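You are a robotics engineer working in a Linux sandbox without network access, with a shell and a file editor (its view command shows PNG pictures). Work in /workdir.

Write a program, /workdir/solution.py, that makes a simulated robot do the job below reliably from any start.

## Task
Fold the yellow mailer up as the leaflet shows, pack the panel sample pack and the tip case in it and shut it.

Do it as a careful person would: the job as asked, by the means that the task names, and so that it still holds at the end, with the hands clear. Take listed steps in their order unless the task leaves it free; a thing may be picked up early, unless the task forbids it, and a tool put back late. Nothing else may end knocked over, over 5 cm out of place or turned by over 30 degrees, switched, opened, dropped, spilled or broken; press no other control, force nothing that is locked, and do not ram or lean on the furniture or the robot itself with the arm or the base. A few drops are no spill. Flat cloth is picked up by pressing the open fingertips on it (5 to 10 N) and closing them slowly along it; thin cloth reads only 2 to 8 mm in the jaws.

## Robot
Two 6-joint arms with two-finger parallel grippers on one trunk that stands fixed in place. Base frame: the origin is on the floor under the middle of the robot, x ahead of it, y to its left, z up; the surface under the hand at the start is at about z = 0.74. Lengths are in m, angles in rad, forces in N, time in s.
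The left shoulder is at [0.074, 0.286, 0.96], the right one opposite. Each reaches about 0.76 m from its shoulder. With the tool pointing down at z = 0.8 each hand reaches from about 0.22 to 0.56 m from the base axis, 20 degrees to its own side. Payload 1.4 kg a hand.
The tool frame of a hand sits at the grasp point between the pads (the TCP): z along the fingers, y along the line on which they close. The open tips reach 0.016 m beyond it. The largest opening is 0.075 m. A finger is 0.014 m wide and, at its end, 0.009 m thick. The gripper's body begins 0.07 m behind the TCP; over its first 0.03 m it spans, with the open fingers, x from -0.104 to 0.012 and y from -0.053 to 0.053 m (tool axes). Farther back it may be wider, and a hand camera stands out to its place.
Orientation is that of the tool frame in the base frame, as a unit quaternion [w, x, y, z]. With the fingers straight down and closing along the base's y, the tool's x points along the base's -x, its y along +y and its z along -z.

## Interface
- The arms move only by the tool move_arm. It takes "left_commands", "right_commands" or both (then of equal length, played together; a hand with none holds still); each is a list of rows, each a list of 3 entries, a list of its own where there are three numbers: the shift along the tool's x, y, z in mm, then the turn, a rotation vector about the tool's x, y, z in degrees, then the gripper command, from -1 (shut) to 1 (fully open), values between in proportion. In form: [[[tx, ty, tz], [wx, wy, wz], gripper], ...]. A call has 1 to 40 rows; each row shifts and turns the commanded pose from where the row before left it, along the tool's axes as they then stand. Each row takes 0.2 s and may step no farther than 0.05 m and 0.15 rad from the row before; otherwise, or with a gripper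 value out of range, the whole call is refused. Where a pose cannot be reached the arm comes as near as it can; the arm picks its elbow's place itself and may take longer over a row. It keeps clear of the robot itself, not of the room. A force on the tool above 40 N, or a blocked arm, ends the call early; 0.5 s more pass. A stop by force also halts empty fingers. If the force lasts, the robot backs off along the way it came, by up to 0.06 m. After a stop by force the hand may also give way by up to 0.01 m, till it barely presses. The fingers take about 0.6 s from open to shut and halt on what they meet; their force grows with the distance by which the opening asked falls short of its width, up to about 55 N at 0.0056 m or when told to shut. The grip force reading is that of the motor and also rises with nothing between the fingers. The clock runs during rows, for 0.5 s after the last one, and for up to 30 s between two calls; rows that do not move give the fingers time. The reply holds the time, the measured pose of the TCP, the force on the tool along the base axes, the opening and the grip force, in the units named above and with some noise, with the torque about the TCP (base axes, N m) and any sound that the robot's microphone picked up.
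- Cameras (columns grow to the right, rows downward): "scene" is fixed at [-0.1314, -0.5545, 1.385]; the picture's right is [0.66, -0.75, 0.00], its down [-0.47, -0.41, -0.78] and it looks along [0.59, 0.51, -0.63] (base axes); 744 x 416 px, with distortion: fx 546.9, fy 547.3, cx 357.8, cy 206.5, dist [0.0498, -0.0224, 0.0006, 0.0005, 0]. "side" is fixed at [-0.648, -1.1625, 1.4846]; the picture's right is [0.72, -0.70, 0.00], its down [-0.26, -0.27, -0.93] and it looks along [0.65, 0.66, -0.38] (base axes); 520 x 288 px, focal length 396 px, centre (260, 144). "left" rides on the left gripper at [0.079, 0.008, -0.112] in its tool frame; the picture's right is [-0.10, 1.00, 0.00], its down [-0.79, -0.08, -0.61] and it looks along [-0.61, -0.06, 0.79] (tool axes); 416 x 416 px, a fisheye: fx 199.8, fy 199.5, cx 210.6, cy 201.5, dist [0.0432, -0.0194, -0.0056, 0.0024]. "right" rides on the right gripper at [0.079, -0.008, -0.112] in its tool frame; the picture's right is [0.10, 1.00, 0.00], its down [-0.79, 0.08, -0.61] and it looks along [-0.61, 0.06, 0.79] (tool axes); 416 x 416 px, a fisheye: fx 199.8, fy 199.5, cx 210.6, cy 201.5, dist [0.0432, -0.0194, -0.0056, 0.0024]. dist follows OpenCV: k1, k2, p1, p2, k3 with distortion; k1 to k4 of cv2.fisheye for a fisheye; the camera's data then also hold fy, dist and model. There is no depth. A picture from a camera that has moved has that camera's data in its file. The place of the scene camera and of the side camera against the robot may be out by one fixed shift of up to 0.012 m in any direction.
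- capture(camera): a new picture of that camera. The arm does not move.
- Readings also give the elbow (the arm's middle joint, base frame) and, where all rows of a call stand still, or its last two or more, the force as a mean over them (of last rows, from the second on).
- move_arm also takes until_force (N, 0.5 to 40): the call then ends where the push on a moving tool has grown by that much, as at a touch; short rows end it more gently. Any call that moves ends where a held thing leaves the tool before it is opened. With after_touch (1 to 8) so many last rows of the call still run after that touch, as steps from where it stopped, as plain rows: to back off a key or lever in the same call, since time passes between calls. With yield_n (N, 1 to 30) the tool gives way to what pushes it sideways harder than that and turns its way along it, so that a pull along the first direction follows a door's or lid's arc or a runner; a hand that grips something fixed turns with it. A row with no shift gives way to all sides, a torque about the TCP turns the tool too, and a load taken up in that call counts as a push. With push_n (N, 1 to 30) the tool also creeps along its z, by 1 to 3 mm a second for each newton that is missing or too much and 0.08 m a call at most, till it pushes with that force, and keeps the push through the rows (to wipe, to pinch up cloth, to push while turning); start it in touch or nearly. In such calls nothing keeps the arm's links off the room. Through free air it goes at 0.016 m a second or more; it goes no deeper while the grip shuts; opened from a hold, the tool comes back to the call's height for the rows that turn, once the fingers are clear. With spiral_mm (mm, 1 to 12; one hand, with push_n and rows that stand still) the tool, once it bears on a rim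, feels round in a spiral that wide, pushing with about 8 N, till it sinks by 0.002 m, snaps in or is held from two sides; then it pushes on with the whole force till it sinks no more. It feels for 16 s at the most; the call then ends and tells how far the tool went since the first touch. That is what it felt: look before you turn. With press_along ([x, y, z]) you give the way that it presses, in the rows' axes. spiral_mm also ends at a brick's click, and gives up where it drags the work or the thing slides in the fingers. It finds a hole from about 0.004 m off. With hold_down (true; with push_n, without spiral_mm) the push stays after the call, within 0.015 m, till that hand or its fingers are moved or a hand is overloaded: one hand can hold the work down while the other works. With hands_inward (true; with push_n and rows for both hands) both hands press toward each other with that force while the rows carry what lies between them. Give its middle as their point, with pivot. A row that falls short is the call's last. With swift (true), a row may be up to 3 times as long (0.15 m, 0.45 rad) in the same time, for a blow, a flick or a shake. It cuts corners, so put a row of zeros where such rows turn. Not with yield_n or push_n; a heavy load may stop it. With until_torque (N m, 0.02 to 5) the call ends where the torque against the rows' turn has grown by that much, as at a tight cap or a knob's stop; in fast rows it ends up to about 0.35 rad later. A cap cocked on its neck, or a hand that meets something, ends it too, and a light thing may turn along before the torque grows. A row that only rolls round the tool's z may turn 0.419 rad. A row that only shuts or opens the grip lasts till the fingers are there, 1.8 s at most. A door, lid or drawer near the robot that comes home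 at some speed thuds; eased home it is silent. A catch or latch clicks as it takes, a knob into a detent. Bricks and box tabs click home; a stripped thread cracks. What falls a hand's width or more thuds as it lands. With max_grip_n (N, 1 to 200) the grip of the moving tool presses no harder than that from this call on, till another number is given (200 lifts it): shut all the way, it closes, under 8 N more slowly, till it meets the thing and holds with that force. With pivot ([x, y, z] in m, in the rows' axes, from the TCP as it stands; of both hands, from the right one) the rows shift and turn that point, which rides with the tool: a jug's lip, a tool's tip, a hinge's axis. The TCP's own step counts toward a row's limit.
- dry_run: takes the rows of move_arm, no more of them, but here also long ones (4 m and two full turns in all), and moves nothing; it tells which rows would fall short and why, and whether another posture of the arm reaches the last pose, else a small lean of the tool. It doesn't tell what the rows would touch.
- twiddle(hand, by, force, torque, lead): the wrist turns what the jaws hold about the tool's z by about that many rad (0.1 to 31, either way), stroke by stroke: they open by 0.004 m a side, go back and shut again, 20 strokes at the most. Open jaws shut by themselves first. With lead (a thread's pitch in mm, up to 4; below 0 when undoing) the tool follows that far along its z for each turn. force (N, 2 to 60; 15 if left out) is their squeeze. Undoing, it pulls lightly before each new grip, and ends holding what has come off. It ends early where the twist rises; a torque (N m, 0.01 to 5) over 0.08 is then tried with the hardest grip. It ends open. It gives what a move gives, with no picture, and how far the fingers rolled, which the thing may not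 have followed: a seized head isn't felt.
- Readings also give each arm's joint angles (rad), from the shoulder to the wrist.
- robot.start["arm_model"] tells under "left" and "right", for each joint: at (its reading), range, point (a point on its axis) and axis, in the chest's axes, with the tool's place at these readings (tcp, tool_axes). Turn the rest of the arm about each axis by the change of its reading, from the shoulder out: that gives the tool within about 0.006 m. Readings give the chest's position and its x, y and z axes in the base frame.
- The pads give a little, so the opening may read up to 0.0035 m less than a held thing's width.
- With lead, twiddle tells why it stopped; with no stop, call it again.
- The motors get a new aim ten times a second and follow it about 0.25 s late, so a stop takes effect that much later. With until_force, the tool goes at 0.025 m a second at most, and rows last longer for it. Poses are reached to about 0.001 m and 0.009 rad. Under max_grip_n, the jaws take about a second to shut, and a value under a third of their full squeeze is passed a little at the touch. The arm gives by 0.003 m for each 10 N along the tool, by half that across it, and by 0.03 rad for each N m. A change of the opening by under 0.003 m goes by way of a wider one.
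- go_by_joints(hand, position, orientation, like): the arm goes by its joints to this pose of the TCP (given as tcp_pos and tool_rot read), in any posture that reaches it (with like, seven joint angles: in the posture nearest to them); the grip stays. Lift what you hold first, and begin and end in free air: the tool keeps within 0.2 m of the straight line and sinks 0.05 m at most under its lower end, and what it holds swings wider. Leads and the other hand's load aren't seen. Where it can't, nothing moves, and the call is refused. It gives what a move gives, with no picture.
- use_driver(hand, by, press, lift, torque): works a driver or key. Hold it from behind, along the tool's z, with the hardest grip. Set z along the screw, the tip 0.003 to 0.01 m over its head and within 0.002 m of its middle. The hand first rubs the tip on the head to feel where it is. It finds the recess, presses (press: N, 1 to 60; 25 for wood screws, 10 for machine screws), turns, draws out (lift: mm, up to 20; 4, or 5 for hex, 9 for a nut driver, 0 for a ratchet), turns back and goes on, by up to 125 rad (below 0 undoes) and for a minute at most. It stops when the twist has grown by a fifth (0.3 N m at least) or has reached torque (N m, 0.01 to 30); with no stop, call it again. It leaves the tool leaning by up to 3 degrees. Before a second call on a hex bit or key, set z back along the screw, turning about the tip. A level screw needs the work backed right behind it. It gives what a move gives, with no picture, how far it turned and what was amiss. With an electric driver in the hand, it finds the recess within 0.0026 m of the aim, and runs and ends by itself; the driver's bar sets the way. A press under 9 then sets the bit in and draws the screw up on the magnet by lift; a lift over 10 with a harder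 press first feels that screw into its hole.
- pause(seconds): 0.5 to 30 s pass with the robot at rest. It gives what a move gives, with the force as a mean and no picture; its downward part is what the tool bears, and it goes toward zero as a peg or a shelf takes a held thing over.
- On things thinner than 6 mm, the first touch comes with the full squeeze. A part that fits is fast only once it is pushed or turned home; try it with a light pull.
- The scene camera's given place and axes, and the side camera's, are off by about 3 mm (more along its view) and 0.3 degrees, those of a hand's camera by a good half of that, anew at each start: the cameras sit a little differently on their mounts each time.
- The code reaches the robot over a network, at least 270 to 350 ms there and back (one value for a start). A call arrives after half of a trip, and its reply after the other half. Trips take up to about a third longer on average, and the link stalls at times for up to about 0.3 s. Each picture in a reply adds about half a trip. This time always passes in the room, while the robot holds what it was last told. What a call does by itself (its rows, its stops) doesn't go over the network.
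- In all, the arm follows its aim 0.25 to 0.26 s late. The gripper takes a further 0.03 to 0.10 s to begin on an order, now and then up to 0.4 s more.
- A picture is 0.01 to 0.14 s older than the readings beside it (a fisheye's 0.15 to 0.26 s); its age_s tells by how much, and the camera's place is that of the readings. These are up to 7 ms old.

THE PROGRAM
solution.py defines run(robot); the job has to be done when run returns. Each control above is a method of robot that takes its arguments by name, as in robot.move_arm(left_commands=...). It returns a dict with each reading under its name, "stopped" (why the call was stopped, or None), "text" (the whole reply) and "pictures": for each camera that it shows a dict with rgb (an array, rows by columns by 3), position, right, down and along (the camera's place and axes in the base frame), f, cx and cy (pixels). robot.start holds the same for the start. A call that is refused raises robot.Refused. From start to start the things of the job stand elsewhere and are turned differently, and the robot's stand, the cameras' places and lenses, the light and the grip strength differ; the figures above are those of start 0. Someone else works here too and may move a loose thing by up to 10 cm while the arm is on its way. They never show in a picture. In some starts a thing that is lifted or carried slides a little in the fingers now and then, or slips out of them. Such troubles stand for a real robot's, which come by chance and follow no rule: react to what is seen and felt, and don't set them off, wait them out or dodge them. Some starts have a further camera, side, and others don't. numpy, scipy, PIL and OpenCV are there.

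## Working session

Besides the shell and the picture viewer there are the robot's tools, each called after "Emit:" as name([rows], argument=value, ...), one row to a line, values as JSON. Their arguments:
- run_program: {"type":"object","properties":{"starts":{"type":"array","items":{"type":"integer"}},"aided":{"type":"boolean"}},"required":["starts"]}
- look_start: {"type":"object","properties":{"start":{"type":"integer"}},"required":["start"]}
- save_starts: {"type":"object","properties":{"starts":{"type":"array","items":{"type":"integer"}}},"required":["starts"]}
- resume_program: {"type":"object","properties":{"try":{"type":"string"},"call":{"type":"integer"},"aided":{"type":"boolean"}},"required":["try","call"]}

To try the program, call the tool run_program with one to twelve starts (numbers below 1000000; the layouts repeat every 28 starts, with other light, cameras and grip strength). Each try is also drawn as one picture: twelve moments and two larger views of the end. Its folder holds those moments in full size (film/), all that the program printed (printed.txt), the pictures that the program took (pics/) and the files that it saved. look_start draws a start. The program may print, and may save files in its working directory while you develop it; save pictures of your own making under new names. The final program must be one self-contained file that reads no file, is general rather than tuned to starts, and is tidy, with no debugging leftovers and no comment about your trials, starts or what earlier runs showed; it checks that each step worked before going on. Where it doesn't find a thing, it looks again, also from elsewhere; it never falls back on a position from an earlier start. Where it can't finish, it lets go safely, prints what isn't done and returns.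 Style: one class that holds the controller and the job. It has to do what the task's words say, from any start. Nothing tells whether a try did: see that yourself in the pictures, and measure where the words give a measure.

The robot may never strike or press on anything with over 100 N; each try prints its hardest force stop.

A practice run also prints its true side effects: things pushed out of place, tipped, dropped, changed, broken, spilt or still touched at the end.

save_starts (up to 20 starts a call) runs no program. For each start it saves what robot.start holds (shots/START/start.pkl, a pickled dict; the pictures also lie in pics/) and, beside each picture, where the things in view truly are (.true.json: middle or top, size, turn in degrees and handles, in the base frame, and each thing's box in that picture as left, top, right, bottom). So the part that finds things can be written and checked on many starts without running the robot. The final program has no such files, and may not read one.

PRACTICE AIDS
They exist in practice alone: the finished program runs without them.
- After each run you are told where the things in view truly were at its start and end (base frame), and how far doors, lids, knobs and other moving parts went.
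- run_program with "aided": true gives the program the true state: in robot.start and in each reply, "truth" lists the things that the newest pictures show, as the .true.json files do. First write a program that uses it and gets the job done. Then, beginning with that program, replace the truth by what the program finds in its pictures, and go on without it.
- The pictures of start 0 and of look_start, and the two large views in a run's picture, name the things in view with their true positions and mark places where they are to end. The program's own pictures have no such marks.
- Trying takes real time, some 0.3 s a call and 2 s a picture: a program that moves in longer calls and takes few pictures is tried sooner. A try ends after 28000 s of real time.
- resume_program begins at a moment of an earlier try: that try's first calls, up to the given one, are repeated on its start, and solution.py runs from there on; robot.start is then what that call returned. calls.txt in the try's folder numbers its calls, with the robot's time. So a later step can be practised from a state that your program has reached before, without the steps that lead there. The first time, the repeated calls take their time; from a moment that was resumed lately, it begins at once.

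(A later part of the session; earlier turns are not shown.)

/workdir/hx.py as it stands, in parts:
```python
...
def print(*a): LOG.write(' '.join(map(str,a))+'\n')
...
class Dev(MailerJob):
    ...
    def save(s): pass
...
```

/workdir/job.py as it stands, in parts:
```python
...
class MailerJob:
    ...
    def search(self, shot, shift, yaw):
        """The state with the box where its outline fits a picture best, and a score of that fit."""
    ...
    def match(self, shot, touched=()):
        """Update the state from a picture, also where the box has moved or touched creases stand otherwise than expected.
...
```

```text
truly, parts that move: yellow mailer left front ear turns from 90 (shut) to 0 (open) degrees: -0 at the start, -0 to -0 on the way, 0 at the end; yellow mailer back wall turns from 90 (shut) to 0 (open) degrees: -0 at the start, -0 to -0 on the way, -0 at the end; yellow mailer front wall turns from 90 (shut) to 0 (open) degrees: 0 at the start, 0 to 0 on the way, 0 at the end; yellow mailer lid turns from 90 (shut) to 0 (open) degrees: -0 at the start, -0 to -0 on the way, -0 at the end; yellow mailer right back ear turns from 90 (shut) to 0 (open) degrees: 0 at the start, 0 to 0 on the way, -0 at the end; yellow mailer left back ear turns from 90 (shut) to 0 (open) degrees: 0 at the start, 0 to 0 on the way, 0 at the end; yellow mailer right lid wing turns from 90 (shut) to 0 (open) degrees: 0 at the start, 0 to 0 on the way, 0 at the end; yellow mailer right outer wall turns from 90 (shut) to 0 (open) degrees: -0 at the start, -0 to -0 on the way, -0 at the end
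The mailer is folded, packed and shut.

start 151: the program ran to its end; ended at 1464 s after 648 calls; force stops 0; side effects: none; picture: runs/101_start151/film.png
truly, at the start (base frame, m): yellow mailer middle [0.376, -0.081, 0.741], turned -175.0 degrees; panel sample pack middle [0.507, 0.083, 0.749], turned -157.0 degrees; yellow mailer inside top [0.376, -0.085, 0.743], turned -175.0 degrees; tip case middle [0.684, -0.05, 0.748], turned -174.0 degrees; yellow mailer front wall middle [0.369, 0.002, 0.741], turned to 0.0 degrees (shut 90.0, open 0.0); yellow mailer right front ear middle [0.261, -0.008, 0.741], turned to -0.0 degrees (shut 90.0, open 0.0); yellow mailer right back ear middle [0.274, -0.171, 0.741], turned to 0.0 degrees (shut 90.0, open 0.0); yellow mailer right outer wall middle [0.258, -0.09, 0.741], turned to -0.0 degrees (shut 90.0, open 0.0); yellow mailer back wall middle [0.382, -0.164, 0.741], turned to -0.0 degrees (shut 90.0, open 0.0); yellow mailer right wall top middle [0.225, -0.093, 0.741], turned to 0.0 degrees (shut 90.0, open 0.0); yellow mailer right lid wing middle [0.29, -0.254, 0.741], turned to 0.0 degrees (shut 90.0, open 0.0); yellow mailer right inner wall middle [0.193, -0.095, 0.741], turned to 0.0 degrees (shut 90.0, open 0.0); yellow mailer lid middle [0.389, -0.246, 0.741], turned to -0.0 degrees (shut 90.0, open 0.0); yellow mailer left front ear middle [0.477, 0.009, 0.741], turned to -0.0 degrees (shut 90.0, open 0.0); yellow mailer left back ear middle [0.49, -0.154, 0.741], turned to 0.0 degrees (shut 90.0, open 0.0); yellow mailer tuck flap middle [0.395, -0.324, 0.741], turned to -0.0 degrees (shut 90.0, open 0.0)
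truly, at the end (base frame, m): yellow mailer middle [0.387, -0.182, 0.741], turned -86.0 degrees; panel sample pack middle [0.367, -0.193, 0.752], turned 93.0 degrees; yellow mailer inside top [0.391, -0.181, 0.743], turned -86.0 degrees; tip case middle [0.422, -0.186, 0.751], turned -84.0 degrees; yellow mailer right wall top middle [0.393, -0.267, 0.801], turned to 90.1 degrees (shut 90.0, open 0.0); brake nut middle [0.152, -0.407, 0.747], turned -135.0 degrees; driver card middle [0.226, -0.46, 0.76], turned -130.0 degrees; yellow mailer right front ear middle [0.359, -0.269, 0.772], turned to 89.4 degrees (shut 90.0, open 0.0); yellow mailer right outer wall middle [0.393, -0.27, 0.771], turned to 89.5 degrees (shut 90.0, open 0.0); yellow mailer right lid wing middle [0.396, -0.256, 0.777], turned to 96.7 degrees (shut 90.0, open 0.0); yellow mailer right inner wall middle [0.392, -0.263, 0.772], turned to 89.2 degrees (shut 90.0, open 0.0); yellow mailer front wall middle [0.33, -0.186, 0.771], turned to 84.2 degrees (shut 90.0, open 0.0); yellow mailer tuck flap middle [0.337, -0.185, 0.77], turned to 84.7 degrees (shut 90.0, open 0.0); yellow mailer lid middle [0.39, -0.181, 0.798], turned to 94.4 degrees (shut 90.0, open 0.0); wire spool middle [0.159, -0.513, 0.757], turned -135.0 degrees; brake disc middle [0.057, -0.361, 0.744], turned -135.0 degrees
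truly, parts that move: yellow mailer front wall turns from 90 (shut) to 0 (open) degrees: 0 at the start, 0 to 0 on the way, 0 at the end; yellow mailer right front ear turns from 90 (shut) to 0 (open) degrees: -0 at the start, -0 to -0 on the way, -0 at the end; yellow mailer right back ear turns from 90 (shut) to 0 (open) degrees: 0 at the start, 0 to 0 on the way, 0 at the end; yellow mailer right outer wall turns from 90 (shut) to 0 (open) degrees: -0 at the start, -0 to -0 on the way, -0 at the end; yellow mailer back wall turns from 90 (shut) to 0 (open) degrees: -0 at the start, -0 to -0 on the way, -0 at the end; yellow mailer right wall top turns from 90 (shut) to 0 (open) degrees: 0 at the start, 0 to 0 on the way, 0 at the end; yellow mailer right lid wing turns from 90 (shut) to 0 (open) degrees: 0 at the start, 0 to 0 on the way, 0 at the end; yellow mailer right inner wall turns from 90 (shut) to 0 (open) degrees: 0 at the start, 0 to 0 on the way, 0 at the end
While packing the sample pack: the left arm fell short.
While packing the sample pack: the sample pack is not where it was.
While folding the tuck flap: the left arm fell short.
The mailer is folded, packed and shut.

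start 152: the program ran to its end; ended at 1414 s after 614 calls; force stops 1, the hardest at 45 N; side effects: none; picture: runs/101_start152/film.png
truly, at the start (base frame, m): yellow mailer middle [0.345, -0.197, 0.741], turned 159.0 degrees; panel sample pack middle [0.386, 0.01, 0.749], turned -131.0 degrees; yellow mailer inside top [0.344, -0.2, 0.743], turned 159.0 degrees; tip case middle [0.537, 0.001, 0.748], turned 105.0 degrees; yellow mailer back wall middle [0.315, -0.275, 0.741], turned to 0.0 degrees (shut 90.0, open 0.0); yellow mailer right back ear middle [0.214, -0.234, 0.741], turned to 0.0 degrees (shut 90.0, open 0.0); yellow mailer lid middle [0.285, -0.351, 0.741], turned to -0.0 degrees (shut 90.0, open 0.0); yellow mailer right lid wing middle [0.193, -0.315, 0.741], turned to 0.0 degrees (shut 90.0, open 0.0); yellow mailer right outer wall middle [0.235, -0.154, 0.741], turned to 0.0 degrees (shut 90.0, open 0.0); yellow mailer left back ear middle [0.417, -0.313, 0.741], turned to 0.0 degrees (shut 90.0, open 0.0); yellow mailer right front ear middle [0.274, -0.081, 0.741], turned to -0.0 degrees (shut 90.0, open 0.0); yellow mailer left lid wing middle [0.377, -0.387, 0.741], turned to 0.0 degrees (shut 90.0, open 0.0); yellow mailer right wall top middle [0.205, -0.142, 0.741], turned to 0.0 degrees (shut 90.0, open 0.0); yellow mailer left outer wall middle [0.455, -0.24, 0.741], turned to -0.0 degrees (shut 90.0, open 0.0); yellow mailer front wall middle [0.376, -0.119, 0.741], turned to 0.0 degrees (shut 90.0, open 0.0); yellow mailer tuck flap middle [0.257, -0.424, 0.741], turned to -0.0 degrees (shut 90.0, open 0.0)
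truly, at the end (base frame, m): yellow mailer middle [0.41, -0.171, 0.741], turned -87.0 degrees; panel sample pack middle [0.397, -0.177, 0.752], turned -86.0 degrees; yellow mailer inside top [0.414, -0.17, 0.743], turned -87.0 degrees; tip case middle [0.447, -0.174, 0.751], turned -87.0 degrees; yellow mailer right wall top middle [0.415, -0.256, 0.801], turned to 89.2 degrees (shut 90.0, open 0.0); yellow mailer right front ear middle [0.382, -0.257, 0.771], turned to 89.4 degrees (shut 90.0, open 0.0); driver card middle [0.156, -0.46, 0.76], turned -130.0 degrees; yellow mailer right outer wall middle [0.415, -0.259, 0.771], turned to 89.5 degrees (shut 90.0, open 0.0); yellow mailer right inner wall middle [0.414, -0.252, 0.772], turned to 90.1 degrees (shut 90.0, open 0.0); yellow mailer right lid wing middle [0.419, -0.244, 0.777], turned to 99.1 degrees (shut 90.0, open 0.0); yellow mailer front wall middle [0.353, -0.174, 0.771], turned to 85.3 degrees (shut 90.0, open 0.0); brake nut middle [0.081, -0.407, 0.747], turned -135.0 degrees; yellow mailer tuck flap middle [0.361, -0.173, 0.77], turned to 83.2 degrees (shut 90.0, open 0.0); yellow mailer lid middle [0.415, -0.17, 0.798], turned to 95.7 degrees (shut 90.0, open 0.0); yellow mailer right back ear middle [0.446, -0.254, 0.771], turned to 89.4 degrees (shut 90.0, open 0.0); wire spool middle [0.088, -0.513, 0.757], turned -135.0 degrees
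truly, parts that move: yellow mailer back wall turns from 90 (shut) to 0 (open) degrees: 0 at the start, 0 to 0 on the way, 0 at the end; yellow mailer right back ear turns from 90 (shut) to 0 (open) degrees: 0 at the start, 0 to 0 on the way, 0 at the end; yellow mailer lid turns from 90 (shut) to 0 (open) degrees: -0 at the start, -0 to -0 on the way, -0 at the end; yellow mailer right lid wing turns from 90 (shut) to 0 (open) degrees: 0 at the start, 0 to 0 on the way, 0 at the end; yellow mailer right outer wall turns from 90 (shut) to 0 (open) degrees: 0 at the start, 0 to 0 on the way, 0 at the end; yellow mailer left back ear turns from 90 (shut) to 0 (open) degrees: 0 at the start, 0 to 0 on the way, 0 at the end; yellow mailer right front ear turns from 90 (shut) to 0 (open) degrees: -0 at the start, -0 to -0 on the way, -0 at the end; yellow mailer left lid wing turns from 90 (shut) to 0 (open) degrees: 0 at the start, 0 to 0 on the way, 0 at the end
The mailer is folded, packed and shut.

start 153: the program ran to its end; ended at 1249 s after 555 calls; force stops 0; side effects: none; picture: runs/101_start153/film.png
truly, at the start (base frame, m): yellow mailer middle [0.309, -0.202, 0.741], turned -170.0 degrees; panel sample pack middle [0.581, -0.087, 0.749], turned -70.0 degrees; yellow mailer inside top [0.31, -0.206, 0.743], turned -170.0 degrees; tip case middle [0.615, 0.028, 0.748], turned 167.0 degrees; yellow mailer back wall middle [0.324, -0.284, 0.741], turned to -0.0 degrees (shut 90.0, open 0.0); yellow mailer right back ear middle [0.217, -0.302, 0.741], turned to 0.0 degrees (shut 90.0, open 0.0); yellow mailer right outer wall middle [0.193, -0.223, 0.741], turned to -0.0 degrees (shut 90.0, open 0.0); yellow mailer lid middle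 [0.339, -0.365, 0.741], turned to -0.0 degrees (shut 90.0, open 0.0); yellow mailer right lid wing middle [0.242, -0.383, 0.741], turned to 0.0 degrees (shut 90.0, open 0.0); yellow mailer right wall top middle [0.161, -0.229, 0.741], turned to 0.0 degrees (shut 90.0, open 0.0); yellow mailer left back ear middle [0.431, -0.264, 0.741], turned to 0.0 degrees (shut 90.0, open 0.0); yellow mailer right inner wall middle [0.129, -0.235, 0.741], turned to 0.0 degrees (shut 90.0, open 0.0); yellow mailer front wall middle [0.294, -0.12, 0.741], turned to 0.0 degrees (shut 90.0, open 0.0); yellow mailer right front ear middle [0.188, -0.141, 0.741], turned to -0.0 degrees (shut 90.0, open 0.0); yellow mailer left lid wing middle [0.436, -0.348, 0.741], turned to 0.0 degrees (shut 90.0, open 0.0); yellow mailer left outer wall middle [0.425, -0.181, 0.741], turned to -0.0 degrees (shut 90.0, open 0.0)
truly, at the end (base frame, m): yellow mailer middle [0.414, -0.162, 0.741], turned -84.0 degrees; panel sample pack middle [0.4, -0.167, 0.752], turned -84.0 degrees; yellow mailer inside top [0.417, -0.162, 0.743], turned -84.0 degrees; tip case middle [0.441, -0.164, 0.751], turned 96.0 degrees; brake nut middle [0.152, -0.407, 0.747], turned -135.0 degrees; driver card middle [0.226, -0.46, 0.76], turned -130.0 degrees; yellow mailer right wall top middle [0.422, -0.247, 0.801], turned to 87.2 degrees (shut 90.0, open 0.0); yellow mailer right front ear middle [0.39, -0.25, 0.772], turned to 89.4 degrees (shut 90.0, open 0.0); wire spool middle [0.159, -0.513, 0.757], turned -135.0 degrees; brake disc middle [0.057, -0.361, 0.744], turned -135.0 degrees; yellow mailer right outer wall middle [0.423, -0.25, 0.771], turned to 89.5 degrees (shut 90.0, open 0.0); yellow mailer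 right inner wall middle [0.422, -0.243, 0.772], turned to 92.1 degrees (shut 90.0, open 0.0); yellow mailer right lid wing middle [0.426, -0.236, 0.777], turned to 95.8 degrees (shut 90.0, open 0.0); pressure washer middle [0.081, -0.449, 0.744], turned -135.0 degrees; yellow mailer front wall middle [0.357, -0.168, 0.771], turned to 84.9 degrees (shut 90.0, open 0.0); yellow mailer tuck flap middle [0.364, -0.167, 0.77], turned to 83.8 degrees (shut 90.0, open 0.0)
truly, parts that move: yellow mailer back wall turns from 90 (shut) to 0 (open) degrees: -0 at the start, -0 to -0 on the way, -0 at the end; yellow mailer right back ear turns from 90 (shut) to 0 (open) degrees: 0 at the start, 0 to 0 on the way, 0 at the end; yellow mailer right outer wall turns from 90 (shut) to 0 (open) degrees: -0 at the start, -0 to -0 on the way, 0 at the end; yellow mailer lid turns from 90 (shut) to 0 (open) degrees: -0 at the start, -0 to -0 on the way, -0 at the end; yellow mailer right lid wing turns from 90 (shut) to 0 (open) degrees: 0 at the start, 0 to 0 on the way, 0 at the end; yellow mailer right wall top turns from 90 (shut) to 0 (open) degrees: 0 at the start, 0 to 0 on the way, 0 at the end; yellow mailer left back ear turns from 90 (shut) to 0 (open) degrees: 0 at the start, 0 to 0 on the way, 0 at the end; yellow mailer right inner wall turns from 90 (shut) to 0 (open) degrees: 0 at the start, 0 to 0 on the way, 0 at the end
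The mailer is folded, packed and shut.

start 154: the program ran to its end; ended at 1308 s after 583 calls; force stops 0; side effects: none; picture: runs/101_start154/film.png
truly, at the start (base frame, m): yellow mailer middle [0.309, -0.195, 0.741], turned -138.0 degrees; panel sample pack middle [0.531, -0.033, 0.749], turned -98.0 degrees; yellow mailer inside top [0.311, -0.198, 0.743], turned -138.0 degrees; tip case middle [0.659, -0.073, 0.748], turned 156.0 degrees; yellow mailer left front ear middle [0.334, -0.061, 0.741], turned to -0.0 degrees (shut 90.0, open 0.0); yellow mailer front wall middle [0.253, -0.133, 0.741], turned to 0.0 degrees (shut 90.0, open 0.0); yellow mailer right back ear middle [0.283, -0.329, 0.741], turned to 0.0 degrees (shut 90.0, open 0.0); yellow mailer left outer wall middle [0.396, -0.116, 0.741], turned to -0.0 degrees (shut 90.0, open 0.0); yellow mailer right outer wall middle [0.221, -0.274, 0.741], turned to -0.0 degrees (shut 90.0, open 0.0); yellow mailer left wall top middle [0.421, -0.094, 0.741], turned to 0.0 degrees (shut 90.0, open 0.0); yellow mailer back wall middle [0.365, -0.257, 0.741], turned to -0.0 degrees (shut 90.0, open 0.0); yellow mailer right wall top middle [0.197, -0.296, 0.741], turned to 0.0 degrees (shut 90.0, open 0.0); yellow mailer left inner wall middle [0.445, -0.072, 0.741], turned to 0.0 degrees (shut 90.0, open 0.0); yellow mailer right inner wall middle [0.173, -0.318, 0.741], turned to 0.0 degrees (shut 90.0, open 0.0); yellow mailer right lid wing middle [0.347, -0.384, 0.741], turned to 0.0 degrees (shut 90.0, open 0.0); yellow mailer right front ear middle [0.173, -0.207, 0.741], turned to -0.0 degrees (shut 90.0, open 0.0)
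truly, at the end (base frame, m): yellow mailer middle [0.433, -0.165, 0.741], turned -90.0 degrees; panel sample pack middle [0.42, -0.169, 0.752], turned 90.0 degrees; yellow mailer inside top [0.437, -0.165, 0.743], turned -90.0 degrees; tip case middle [0.471, -0.171, 0.751], turned 90.0 degrees; driver card middle [0.226, -0.46, 0.76], turned -130.0 degrees; brake nut middle [0.152, -0.407, 0.747], turned -135.0 degrees; yellow mailer right wall top middle [0.432, -0.25, 0.8], turned to 90.8 degrees (shut 90.0, open 0.0); yellow mailer right front ear middle [0.399, -0.25, 0.772], turned to 89.4 degrees (shut 90.0, open 0.0); wire spool middle [0.159, -0.513, 0.757], turned -135.0 degrees; yellow mailer right outer wall middle [0.432, -0.253, 0.771], turned to 89.5 degrees (shut 90.0, open 0.0); yellow mailer right lid wing middle [0.435, -0.239, 0.777], turned to 97.0 degrees (shut 90.0, open 0.0); yellow mailer right inner wall middle [0.432, -0.246, 0.771], turned to 88.5 degrees (shut 90.0, open 0.0); yellow mailer front wall middle [0.376, -0.164, 0.771], turned to 84.5 degrees (shut 90.0, open 0.0); brake disc middle [0.057, -0.361, 0.744], turned -135.0 degrees; pressure washer middle [0.081, -0.449, 0.744], turned -135.0 degrees; yellow mailer tuck flap middle [0.383, -0.164, 0.77], turned to 85.6 degrees (shut 90.0, open 0.0)
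truly, parts that move: yellow mailer left front ear turns from 90 (shut) to 0 (open) degrees: -0 at the start, -0 to -0 on the way, 0 at the end; yellow mailer front wall turns from 90 (shut) to 0 (open) degrees: 0 at the start, 0 to 0 on the way, 0 at the end; yellow mailer right back ear turns from 90 (shut) to 0 (open) degrees: 0 at the start, 0 to 0 on the way, 0 at the end; yellow mailer left outer wall turns from 90 (shut) to 0 (open) degrees: -0 at the start, -0 to -0 on the way, 0 at the end; yellow mailer right outer wall turns from 90 (shut) to 0 (open) degrees: -0 at the start, -0 to -0 on the way, -0 at the end; yellow mailer left wall top turns from 90 (shut) to 0 (open) degrees: 0 at the start, 0 to 0 on the way, 0 at the end; yellow mailer back wall turns from 90 (shut) to 0 (open) degrees: -0 at the start, -0 to -0 on the way, -0 at the end; yellow mailer right wall top turns from 90 (shut) to 0 (open) degrees: 0 at the start, 0 to 0 on the way, 0 at the end
While packing the tip case: the tip case is not in the left hand.
The mailer is folded, packed and shut.

start 156: the program ran to its end; ended at 1225 s after 528 calls; force stops 0; side effects: none; picture: runs/101_start156/film.png
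truly, at the start (base frame, m): yellow mailer middle [0.308, -0.127, 0.741], turned -136.0 degrees; panel sample pack middle [0.489, 0.072, 0.749], turned -80.0 degrees; yellow mailer inside top [0.311, -0.13, 0.743], turned -136.0 degrees; tip case middle [0.524, -0.039, 0.748], turned -121.0 degrees; yellow mailer back wall middle [0.366, -0.187, 0.741], turned to -0.0 degrees (shut 90.0, open 0.0); yellow mailer right back ear middle [0.287, -0.262, 0.741], turned to 0.0 degrees (shut 90.0, open 0.0); yellow mailer left front ear middle [0.33, 0.007, 0.741], turned to -0.0 degrees (shut 90.0, open 0.0); yellow mailer lid middle [0.423, -0.247, 0.741], turned to -0.0 degrees (shut 90.0, open 0.0); yellow mailer right lid wing middle [0.352, -0.315, 0.741], turned to 0.0 degrees (shut 90.0, open 0.0); yellow mailer right outer wall middle [0.223, -0.209, 0.741], turned to -0.0 degrees (shut 90.0, open 0.0); yellow mailer right wall top middle [0.199, -0.231, 0.741], turned to 0.0 degrees (shut 90.0, open 0.0); yellow mailer left wall top middle [0.417, -0.023, 0.741], turned to 0.0 degrees (shut 90.0, open 0.0); yellow mailer left inner wall middle [0.44, 0.0, 0.741], turned to 0.0 degrees (shut 90.0, open 0.0); yellow mailer left outer wall middle [0.393, -0.045, 0.741], turned to -0.0 degrees (shut 90.0, open 0.0); yellow mailer left back ear middle [0.443, -0.111, 0.741], turned to 0.0 degrees (shut 90.0, open 0.0); yellow mailer right inner wall middle [0.176, -0.254, 0.741], turned to 0.0 degrees (shut 90.0, open 0.0)
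truly, at the end (base frame, m): yellow mailer middle [0.409, -0.191, 0.741], turned -88.0 degrees; panel sample pack middle [0.396, -0.2, 0.752], turned -88.0 degrees; yellow mailer inside top [0.413, -0.191, 0.743], turned -88.0 degrees; tip case middle [0.443, -0.195, 0.751], turned 93.0 degrees; yellow mailer right wall top middle [0.412, -0.276, 0.801], turned to 89.9 degrees (shut 90.0, open 0.0); yellow mailer right front ear middle [0.379, -0.278, 0.772], turned to 89.4 degrees (shut 90.0, open 0.0); driver card middle [0.156, -0.46, 0.76], turned -130.0 degrees; yellow mailer right outer wall middle [0.412, -0.28, 0.771], turned to 89.5 degrees (shut 90.0, open 0.0); yellow mailer front wall middle [0.352, -0.194, 0.771], turned to 84.9 degrees (shut 90.0, open 0.0); yellow mailer right inner wall middle [0.412, -0.273, 0.772], turned to 89.4 degrees (shut 90.0, open 0.0); yellow mailer right lid wing middle [0.417, -0.265, 0.777], turned to 98.1 degrees (shut 90.0, open 0.0); yellow mailer tuck flap middle [0.36, -0.193, 0.77], turned to 82.8 degrees (shut 90.0, open 0.0); brake nut middle [0.081, -0.407, 0.747], turned -135.0 degrees; yellow mailer lid middle [0.414, -0.191, 0.798], turned to 96.1 degrees (shut 90.0, open 0.0); yellow mailer right back ear middle [0.444, -0.275, 0.771], turned to 89.4 degrees (shut 90.0, open 0.0); wire spool middle [0.088, -0.513, 0.757], turned -135.0 degrees
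truly, parts that move: yellow mailer back wall turns from 90 (shut) to 0 (open) degrees: -0 at the start, -0 to -0 on the way, -0 at the end; yellow mailer right back ear turns from 90 (shut) to 0 (open) degrees: 0 at the start, 0 to 0 on the way, 0 at the end; yellow mailer left front ear turns from 90 (shut) to 0 (open) degrees: -0 at the start, -0 to -0 on the way, 0 at the end; yellow mailer lid turns from 90 (shut) to 0 (open) degrees: -0 at the start, -0 to -0 on the way, -0 at the end; yellow mailer right lid wing turns from 90 (shut) to 0 (open) degrees: 0 at the start, 0 to 0 on the way, 0 at the end; yellow mailer right outer wall turns from 90 (shut) to 0 (open) degrees: -0 at the start, -0 to -0 on the way, 0 at the end; yellow mailer right wall top turns from 90 (shut) to 0 (open) degrees: 0 at the start, 0 to 0 on the way, -0 at the end; yellow mailer left wall top turns from 90 (shut) to 0 (open) degrees: 0 at the start, 0 to 0 on the way, -0 at the end
The mailer is folded, packed and shut.

start 157: the program ran to its end; ended at 1248 s after 558 calls; force stops 1, the hardest at 40 N; side effects: none; picture: runs/101_start157/film.png
truly, at the start (base frame, m): yellow mailer middle [0.313, -0.295, 0.741], turned -126.0 degrees; panel sample pack middle [0.494, 0.061, 0.749], turned 113.0 degrees; yellow mailer inside top [0.316, -0.297, 0.743], turned -126.0 degrees; tip case middle [0.649, -0.11, 0.748], turned 110.0 degrees; yellow mailer front wall middle [0.245, -0.246, 0.741], turned to 0.0 degrees (shut 90.0, open 0.0); yellow mailer left front ear middle [0.31, -0.159, 0.741], turned to -0.0 degrees (shut 90.0, open 0.0); yellow mailer right front ear middle [0.182, -0.335, 0.741], turned to -0.0 degrees (shut 90.0, open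 0.0); yellow mailer right outer wall middle [0.243, -0.39, 0.741], turned to -0.0 degrees (shut 90.0, open 0.0); yellow mailer back wall middle [0.38, -0.344, 0.741], turned to -0.0 degrees (shut 90.0, open 0.0); yellow mailer left outer wall middle [0.382, -0.199, 0.741], turned to -0.0 degrees (shut 90.0, open 0.0); yellow mailer left inner wall middle [0.42, -0.146, 0.741], turned to 0.0 degrees (shut 90.0, open 0.0); yellow mailer right wall top middle [0.224, -0.417, 0.741], turned to 0.0 degrees (shut 90.0, open 0.0); yellow mailer right back ear middle [0.315, -0.431, 0.741], turned to 0.0 degrees (shut 90.0, open 0.0); yellow mailer left wall top middle [0.401, -0.173, 0.741], turned to 0.0 degrees (shut 90.0, open 0.0); yellow mailer left back ear middle [0.443, -0.255, 0.741], turned to 0.0 degrees (shut 90.0, open 0.0); yellow mailer right inner wall middle [0.205, -0.443, 0.741], turned to 0.0 degrees (shut 90.0, open 0.0)
truly, at the end (base frame, m): yellow mailer middle [0.419, -0.23, 0.741], turned -92.0 degrees; panel sample pack middle [0.405, -0.233, 0.752], turned -91.0 degrees; yellow mailer inside top [0.423, -0.23, 0.743], turned -92.0 degrees; tip case middle [0.452, -0.234, 0.751], turned 90.0 degrees; yellow mailer right wall top middle [0.416, -0.315, 0.801], turned to 89.5 degrees (shut 90.0, open 0.0); yellow mailer right front ear middle [0.384, -0.314, 0.771], turned to 89.4 degrees (shut 90.0, open 0.0); yellow mailer front wall middle [0.362, -0.228, 0.771], turned to 85.4 degrees (shut 90.0, open 0.0); yellow mailer right lid wing middle [0.422, -0.304, 0.777], turned to 98.6 degrees (shut 90.0, open 0.0); yellow mailer right outer wall middle [0.416, -0.318, 0.771], turned to 89.5 degrees (shut 90.0, open 0.0); yellow mailer lid middle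 [0.423, -0.23, 0.798], turned to 95.3 degrees (shut 90.0, open 0.0); yellow mailer right inner wall middle [0.416, -0.311, 0.772], turned to 89.8 degrees (shut 90.0, open 0.0); yellow mailer tuck flap middle [0.369, -0.229, 0.77], turned to 83.7 degrees (shut 90.0, open 0.0); yellow mailer right back ear middle [0.448, -0.316, 0.771], turned to 89.4 degrees (shut 90.0, open 0.0); brake nut middle [0.152, -0.477, 0.747], turned -135.0 degrees; driver card middle [0.226, -0.53, 0.76], turned -130.0 degrees; yellow mailer left wall top middle [0.421, -0.145, 0.801], turned to 89.1 degrees (shut 90.0, open 0.0)
truly, parts that move: yellow mailer front wall turns from 90 (shut) to 0 (open) degrees: 0 at the start, 0 to 46.2 on the way, 46.2 at the end; yellow mailer left front ear turns from 90 (shut) to 0 (open) degrees: -0 at the start, -0 to -0 on the way, 0 at the end; yellow mailer right front ear turns from 90 (shut) to 0 (open) degrees: -0 at the start, -0 to -0 on the way, -0 at the end; yellow mailer right outer wall turns from 90 (shut) to 0 (open) degrees: -0 at the start, -0 to -0 on the way, -0 at the end; yellow mailer back wall turns from 90 (shut) to 0 (open) degrees: -0 at the start, -0 to -0 on the way, -0 at the end; yellow mailer left outer wall turns from 90 (shut) to 0 (open) degrees: -0 at the start, -0 to 0.1 on the way, 0.1 at the end; yellow mailer left inner wall turns from 90 (shut) to 0 (open) degrees: 0 at the start, 0 to 0 on the way, 0 at the end; yellow mailer right wall top turns from 90 (shut) to 0 (open) degrees: 0 at the start, 0 to 0 on the way, 0 at the end
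While raising the front wall: stopped in row 1 (right hand): the force on the tool passed its limit at 40 N (the readings are from after the stop).
While packing the tip case: the tip case is not where it was.
The mailer is folded, packed and shut.

start 158: the program ran to its end; ended at 1343 s after 580 calls; force stops 0; side effects: none; picture: runs/101_start158/film.png
truly, at the start (base frame, m): yellow mailer middle [0.314, -0.193, 0.741], turned -93.0 degrees; panel sample pack middle [0.445, 0.128, 0.749], turned -23.0 degrees; yellow mailer inside top [0.318, -0.193, 0.743], turned -93.0 degrees; tip case middle [0.557, -0.006, 0.748], turned -94.0 degrees; yellow mailer left inner wall middle [0.324, -0.01, 0.741], turned to 0.0 degrees (shut 90.0, open 0.0); yellow mailer left wall top middle [0.322, -0.042, 0.741], turned to 0.0 degrees (shut 90.0, open 0.0); yellow mailer left front ear middle [0.238, -0.08, 0.741], turned to -0.0 degrees (shut 90.0, open 0.0); yellow mailer left outer wall middle [0.321, -0.075, 0.741], turned to -0.0 degrees (shut 90.0, open 0.0); yellow mailer right outer wall middle [0.308, -0.311, 0.741], turned to -0.0 degrees (shut 90.0, open 0.0); yellow mailer front wall middle [0.231, -0.188, 0.741], turned to 0.0 degrees (shut 90.0, open 0.0); yellow mailer right front ear middle [0.227, -0.297, 0.741], turned to -0.0 degrees (shut 90.0, open 0.0); yellow mailer right wall top middle [0.306, -0.344, 0.741], turned to 0.0 degrees (shut 90.0, open 0.0); yellow mailer back wall middle [0.398, -0.197, 0.741], turned to -0.0 degrees (shut 90.0, open 0.0); yellow mailer right back ear middle [0.391, -0.306, 0.741], turned to 0.0 degrees (shut 90.0, open 0.0); yellow mailer left back ear middle [0.402, -0.089, 0.741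], turned to 0.0 degrees (shut 90.0, open 0.0); yellow mailer right inner wall middle [0.305, -0.376, 0.741], turned to 0.0 degrees (shut 90.0, open 0.0)
truly, at the end (base frame, m): yellow mailer middle [0.399, -0.176, 0.741], turned -85.0 degrees; panel sample pack middle [0.386, -0.186, 0.752], turned -86.0 degrees; yellow mailer inside top [0.403, -0.175, 0.743], turned -85.0 degrees; tip case middle [0.433, -0.179, 0.751], turned -84.0 degrees; yellow mailer right wall top middle [0.406, -0.261, 0.801], turned to 88.6 degrees (shut 90.0, open 0.0); yellow mailer right front ear middle [0.373, -0.263, 0.772], turned to 89.5 degrees (shut 90.0, open 0.0); driver card middle [0.156, -0.46, 0.76], turned -130.0 degrees; yellow mailer right outer wall middle [0.406, -0.264, 0.771], turned to 89.5 degrees (shut 90.0, open 0.0); yellow mailer right lid wing middle [0.409, -0.249, 0.777], turned to 97.3 degrees (shut 90.0, open 0.0); yellow mailer right inner wall middle [0.406, -0.257, 0.772], turned to 90.7 degrees (shut 90.0, open 0.0); yellow mailer front wall middle [0.343, -0.18, 0.771], turned to 85.0 degrees (shut 90.0, open 0.0); yellow mailer tuck flap middle [0.349, -0.18, 0.77], turned to 85.4 degrees (shut 90.0, open 0.0); yellow mailer lid middle [0.402, -0.175, 0.798], turned to 93.7 degrees (shut 90.0, open 0.0); brake nut middle [0.081, -0.407, 0.747], turned -135.0 degrees; yellow mailer right back ear middle [0.437, -0.258, 0.77], turned to 89.5 degrees (shut 90.0, open 0.0); wire spool middle [0.088, -0.513, 0.757], turned -135.0 degrees
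truly, parts that move: yellow mailer left inner wall turns from 90 (shut) to 0 (open) degrees: 0 at the start, 0 to 0 on the way, 0 at the end; yellow mailer left wall top turns from 90 (shut) to 0 (open) degrees: 0 at the start, 0 to 0 on the way, 0 at the end; yellow mailer left front ear turns from 90 (shut) to 0 (open) degrees: -0 at the start, -0 to -0 on the way, -0 at the end; yellow mailer left outer wall turns from 90 (shut) to 0 (open) degrees: -0 at the start, -0 to -0 on the way, -0 at the end; yellow mailer right outer wall turns from 90 (shut) to 0 (open) degrees: -0 at the start, -0 to -0 on the way, -0 at the end; yellow mailer front wall turns from 90 (shut) to 0 (open) degrees: 0 at the start, 0 to 0 on the way, 0 at the end; yellow mailer right front ear turns from 90 (shut) to 0 (open) degrees: -0 at the start, -0 to -0 on the way, -0 at the end; yellow mailer right wall top turns from 90 (shut) to 0 (open) degrees: 0 at the start, 0 to 0 on the way, 0 at the end
The mailer is folded, packed and shut.
```

```bash
cd /workdir && ls runs/101_start148 runs/101_start148/film && python3 -c "
from PIL import Image
im=Image.open('runs/101_start148/film.png');print(im.size)
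import glob
for f in sorted(glob.glob('runs/101_start148/film/*')): print(f, Image.open(f).size)
"; ls runs | grep -E "start(3|4|15|31|32|43|59|60|71|87|88|99)$"
```

```text
runs/101_start148:
calls.txt
film
film.png
pics
printed.txt
solution.py

runs/101_start148/film:
00_0s.png
01_42s.png
02_87s.png
03_152s.png
04_218s.png
05_317s.png
06_508s.png
07_710s.png
08_925s.png
09_1083s.png
10_1272s.png
11_1476s.png
(1280, 1000)
runs/101_start148/film/00_0s.png (640, 400)
runs/101_start148/film/01_42s.png (640, 400)
runs/101_start148/film/02_87s.png (640, 400)
runs/101_start148/film/03_152s.png (640, 400)
runs/101_start148/film/04_218s.png (640, 400)
runs/101_start148/film/05_317s.png (640, 400)
runs/101_start148/film/06_508s.png (640, 400)
runs/101_start148/film/07_710s.png (640, 400)
runs/101_start148/film/08_925s.png (640, 400)
runs/101_start148/film/09_1083s.png (640, 400)
runs/101_start148/film/10_1272s.png (640, 400)
runs/101_start148/film/11_1476s.png (640, 400)
007_start32
082_start3
084_start15
084_start4
085_start4
086_start3
086_start4
089_start3
089_start4
090_start15
090_start3
090_start4
091_start3
091_start4
092_start3
092_start4
093_start31
093_start43
095_start59
```

View /workdir/runs/101_start148/film.png

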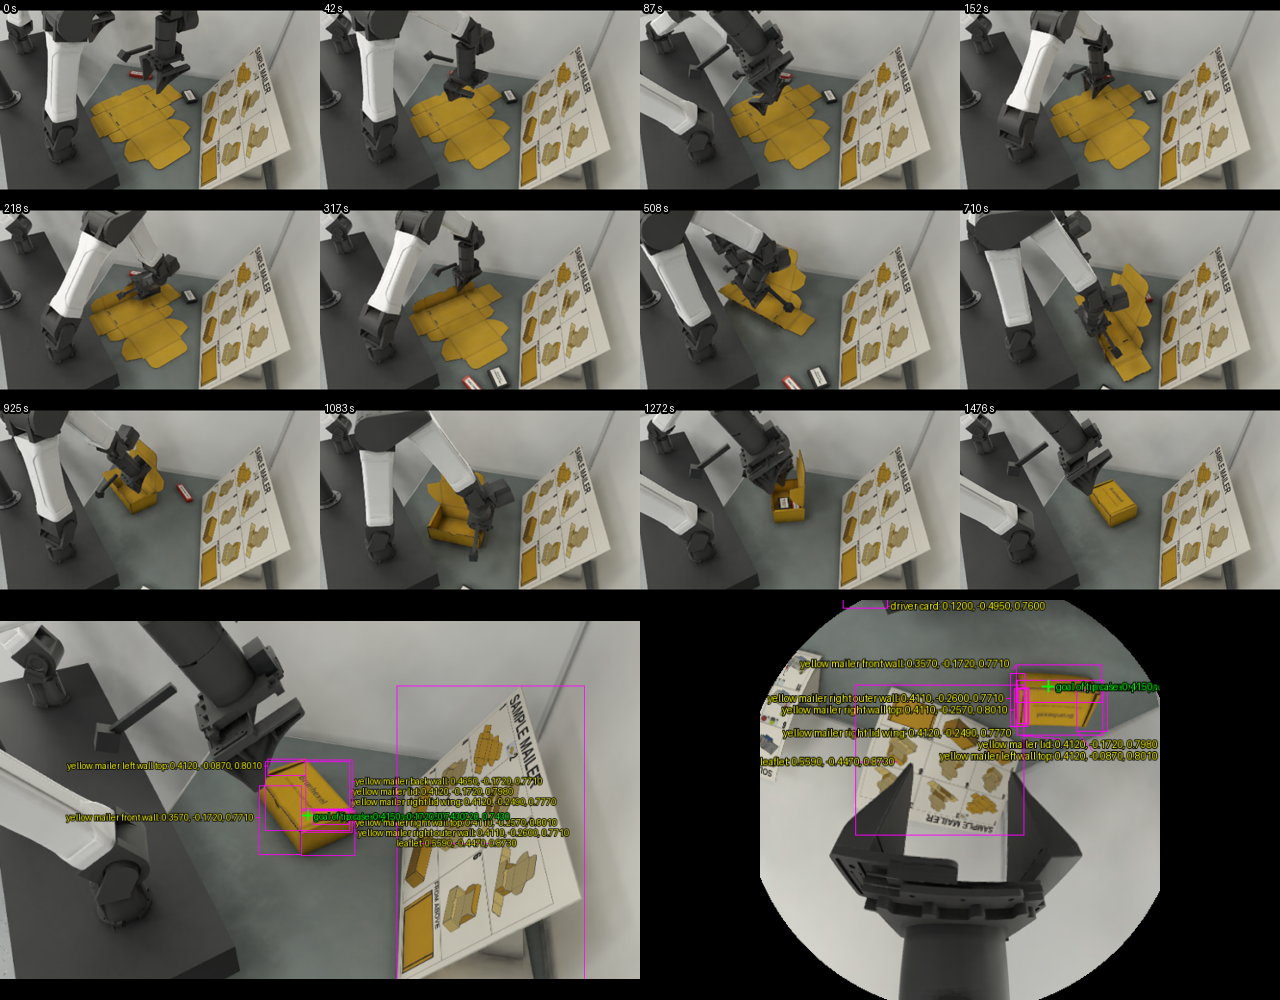

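```bash
cd /workdir && python3 - <<'E'
from PIL import Image, ImageDraw
import glob,re,collections
S=[148,149,150,151,152,153,154,156,157,158]
out=Image.new('RGB',(1600,1000))
for i,s in enumerate(S):
    f=sorted(glob.glob(f'runs/101_start{s}/film/*'))[-1]
    im=Image.open(f).convert('RGB').crop((140,70,540,400))
    ImageDraw.Draw(im).text((4,4),str(s),fill=(255,0,0))
    out.paste(im,((i%4)*400,(i//4)*330))
out.save('v/ends101.png')
d=collections.defaultdict(list)
for r in sorted(glob.glob('runs/*_start*')):
    m=re.match(r'runs/(\d+)_start(\d+)$',r)
    if not m or int(m[1])<93: continue
    f=sorted(glob.glob(r+'/film/*'))
    if f: d[int(m[2])%28].append((m[1],m[2],re.search(r'_(\d+)s',f[-1].split('/')[-1])[1]))
for k in sorted(d): print(k,d[k])
E
```

```text
0 [('094', '28', '1686'), ('095', '56', '1850'), ('096', '56', '755'), ('097', '56', '1650'), ('100', '112', '1489')]
1 [('094', '29', '1396'), ('095', '57', '1978'), ('096', '57', '433'), ('097', '57', '1418'), ('100', '113', '1238')]
2 [('093', '30', '1793'), ('095', '58', '1492'), ('098', '86', '2361'), ('100', '114', '1454')]
3 [('093', '31', '573'), ('095', '59', '362')]
5 [('094', '33', '1282'), ('095', '61', '1463'), ('098', '89', '1243')]
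6 [('094', '34', '1484'), ('095', '62', '1397'), ('097', '62', '1288')]
8 [('093', '36', '1293'), ('095', '64', '1433'), ('098', '92', '1503'), ('101', '148', '1476')]
9 [('093', '37', '1384'), ('095', '65', '1316'), ('098', '93', '1202'), ('101', '149', '1386')]
10 [('094', '38', '1634'), ('095', '66', '1436'), ('098', '94', '1633'), ('101', '150', '1346')]
11 [('093', '39', '1492'), ('097', '67', '1491'), ('101', '151', '1464')]
12 [('094', '40', '1443'), ('097', '68', '1828'), ('100', '124', '3152'), ('101', '152', '1414')]
13 [('094', '41', '1326'), ('097', '69', '1364'), ('100', '125', '1255'), ('101', '153', '1249')]
14 [('094', '42', '1506'), ('097', '70', '1555'), ('101', '154', '1308')]
15 [('093', '43', '538')]
16 [('094', '44', '1341'), ('097', '72', '1648'), ('100', '128', '2248'), ('101', '156', '1225')]
17 [('094', '45', '1658'), ('097', '73', '1352'), ('100', '129', '1260'), ('101', '157', '1248')]
18 [('093', '46', '1296'), ('098', '102', '1433'), ('100', '130', '1342'), ('101', '158', '1343')]
19 [('094', '47', '1196'), ('098', '103', '1143')]
20 [('093', '48', '1509'), ('098', '104', '1576')]
21 [('093', '49', '1543'), ('095', '77', '1906'), ('097', '77', '1593'), ('100', '133', '2239')]
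22 [('094', '50', '1465'), ('098', '106', '1600')]
23 [('093', '51', '1455'), ('098', '107', '3322'), ('100', '135', '1322')]
24 [('095', '80', '1750'), ('096', '80', '510'), ('097', '80', '1258'), ('100', '136', '1227')]
25 [('095', '81', '1443'), ('096', '81', '981'), ('097', '81', '1321')]
26 [('093', '54', '1685'), ('098', '110', '1728')]
27 [('093', '55', '1556'), ('098', '111', '1467'), ('100', '139', '3809')]
```

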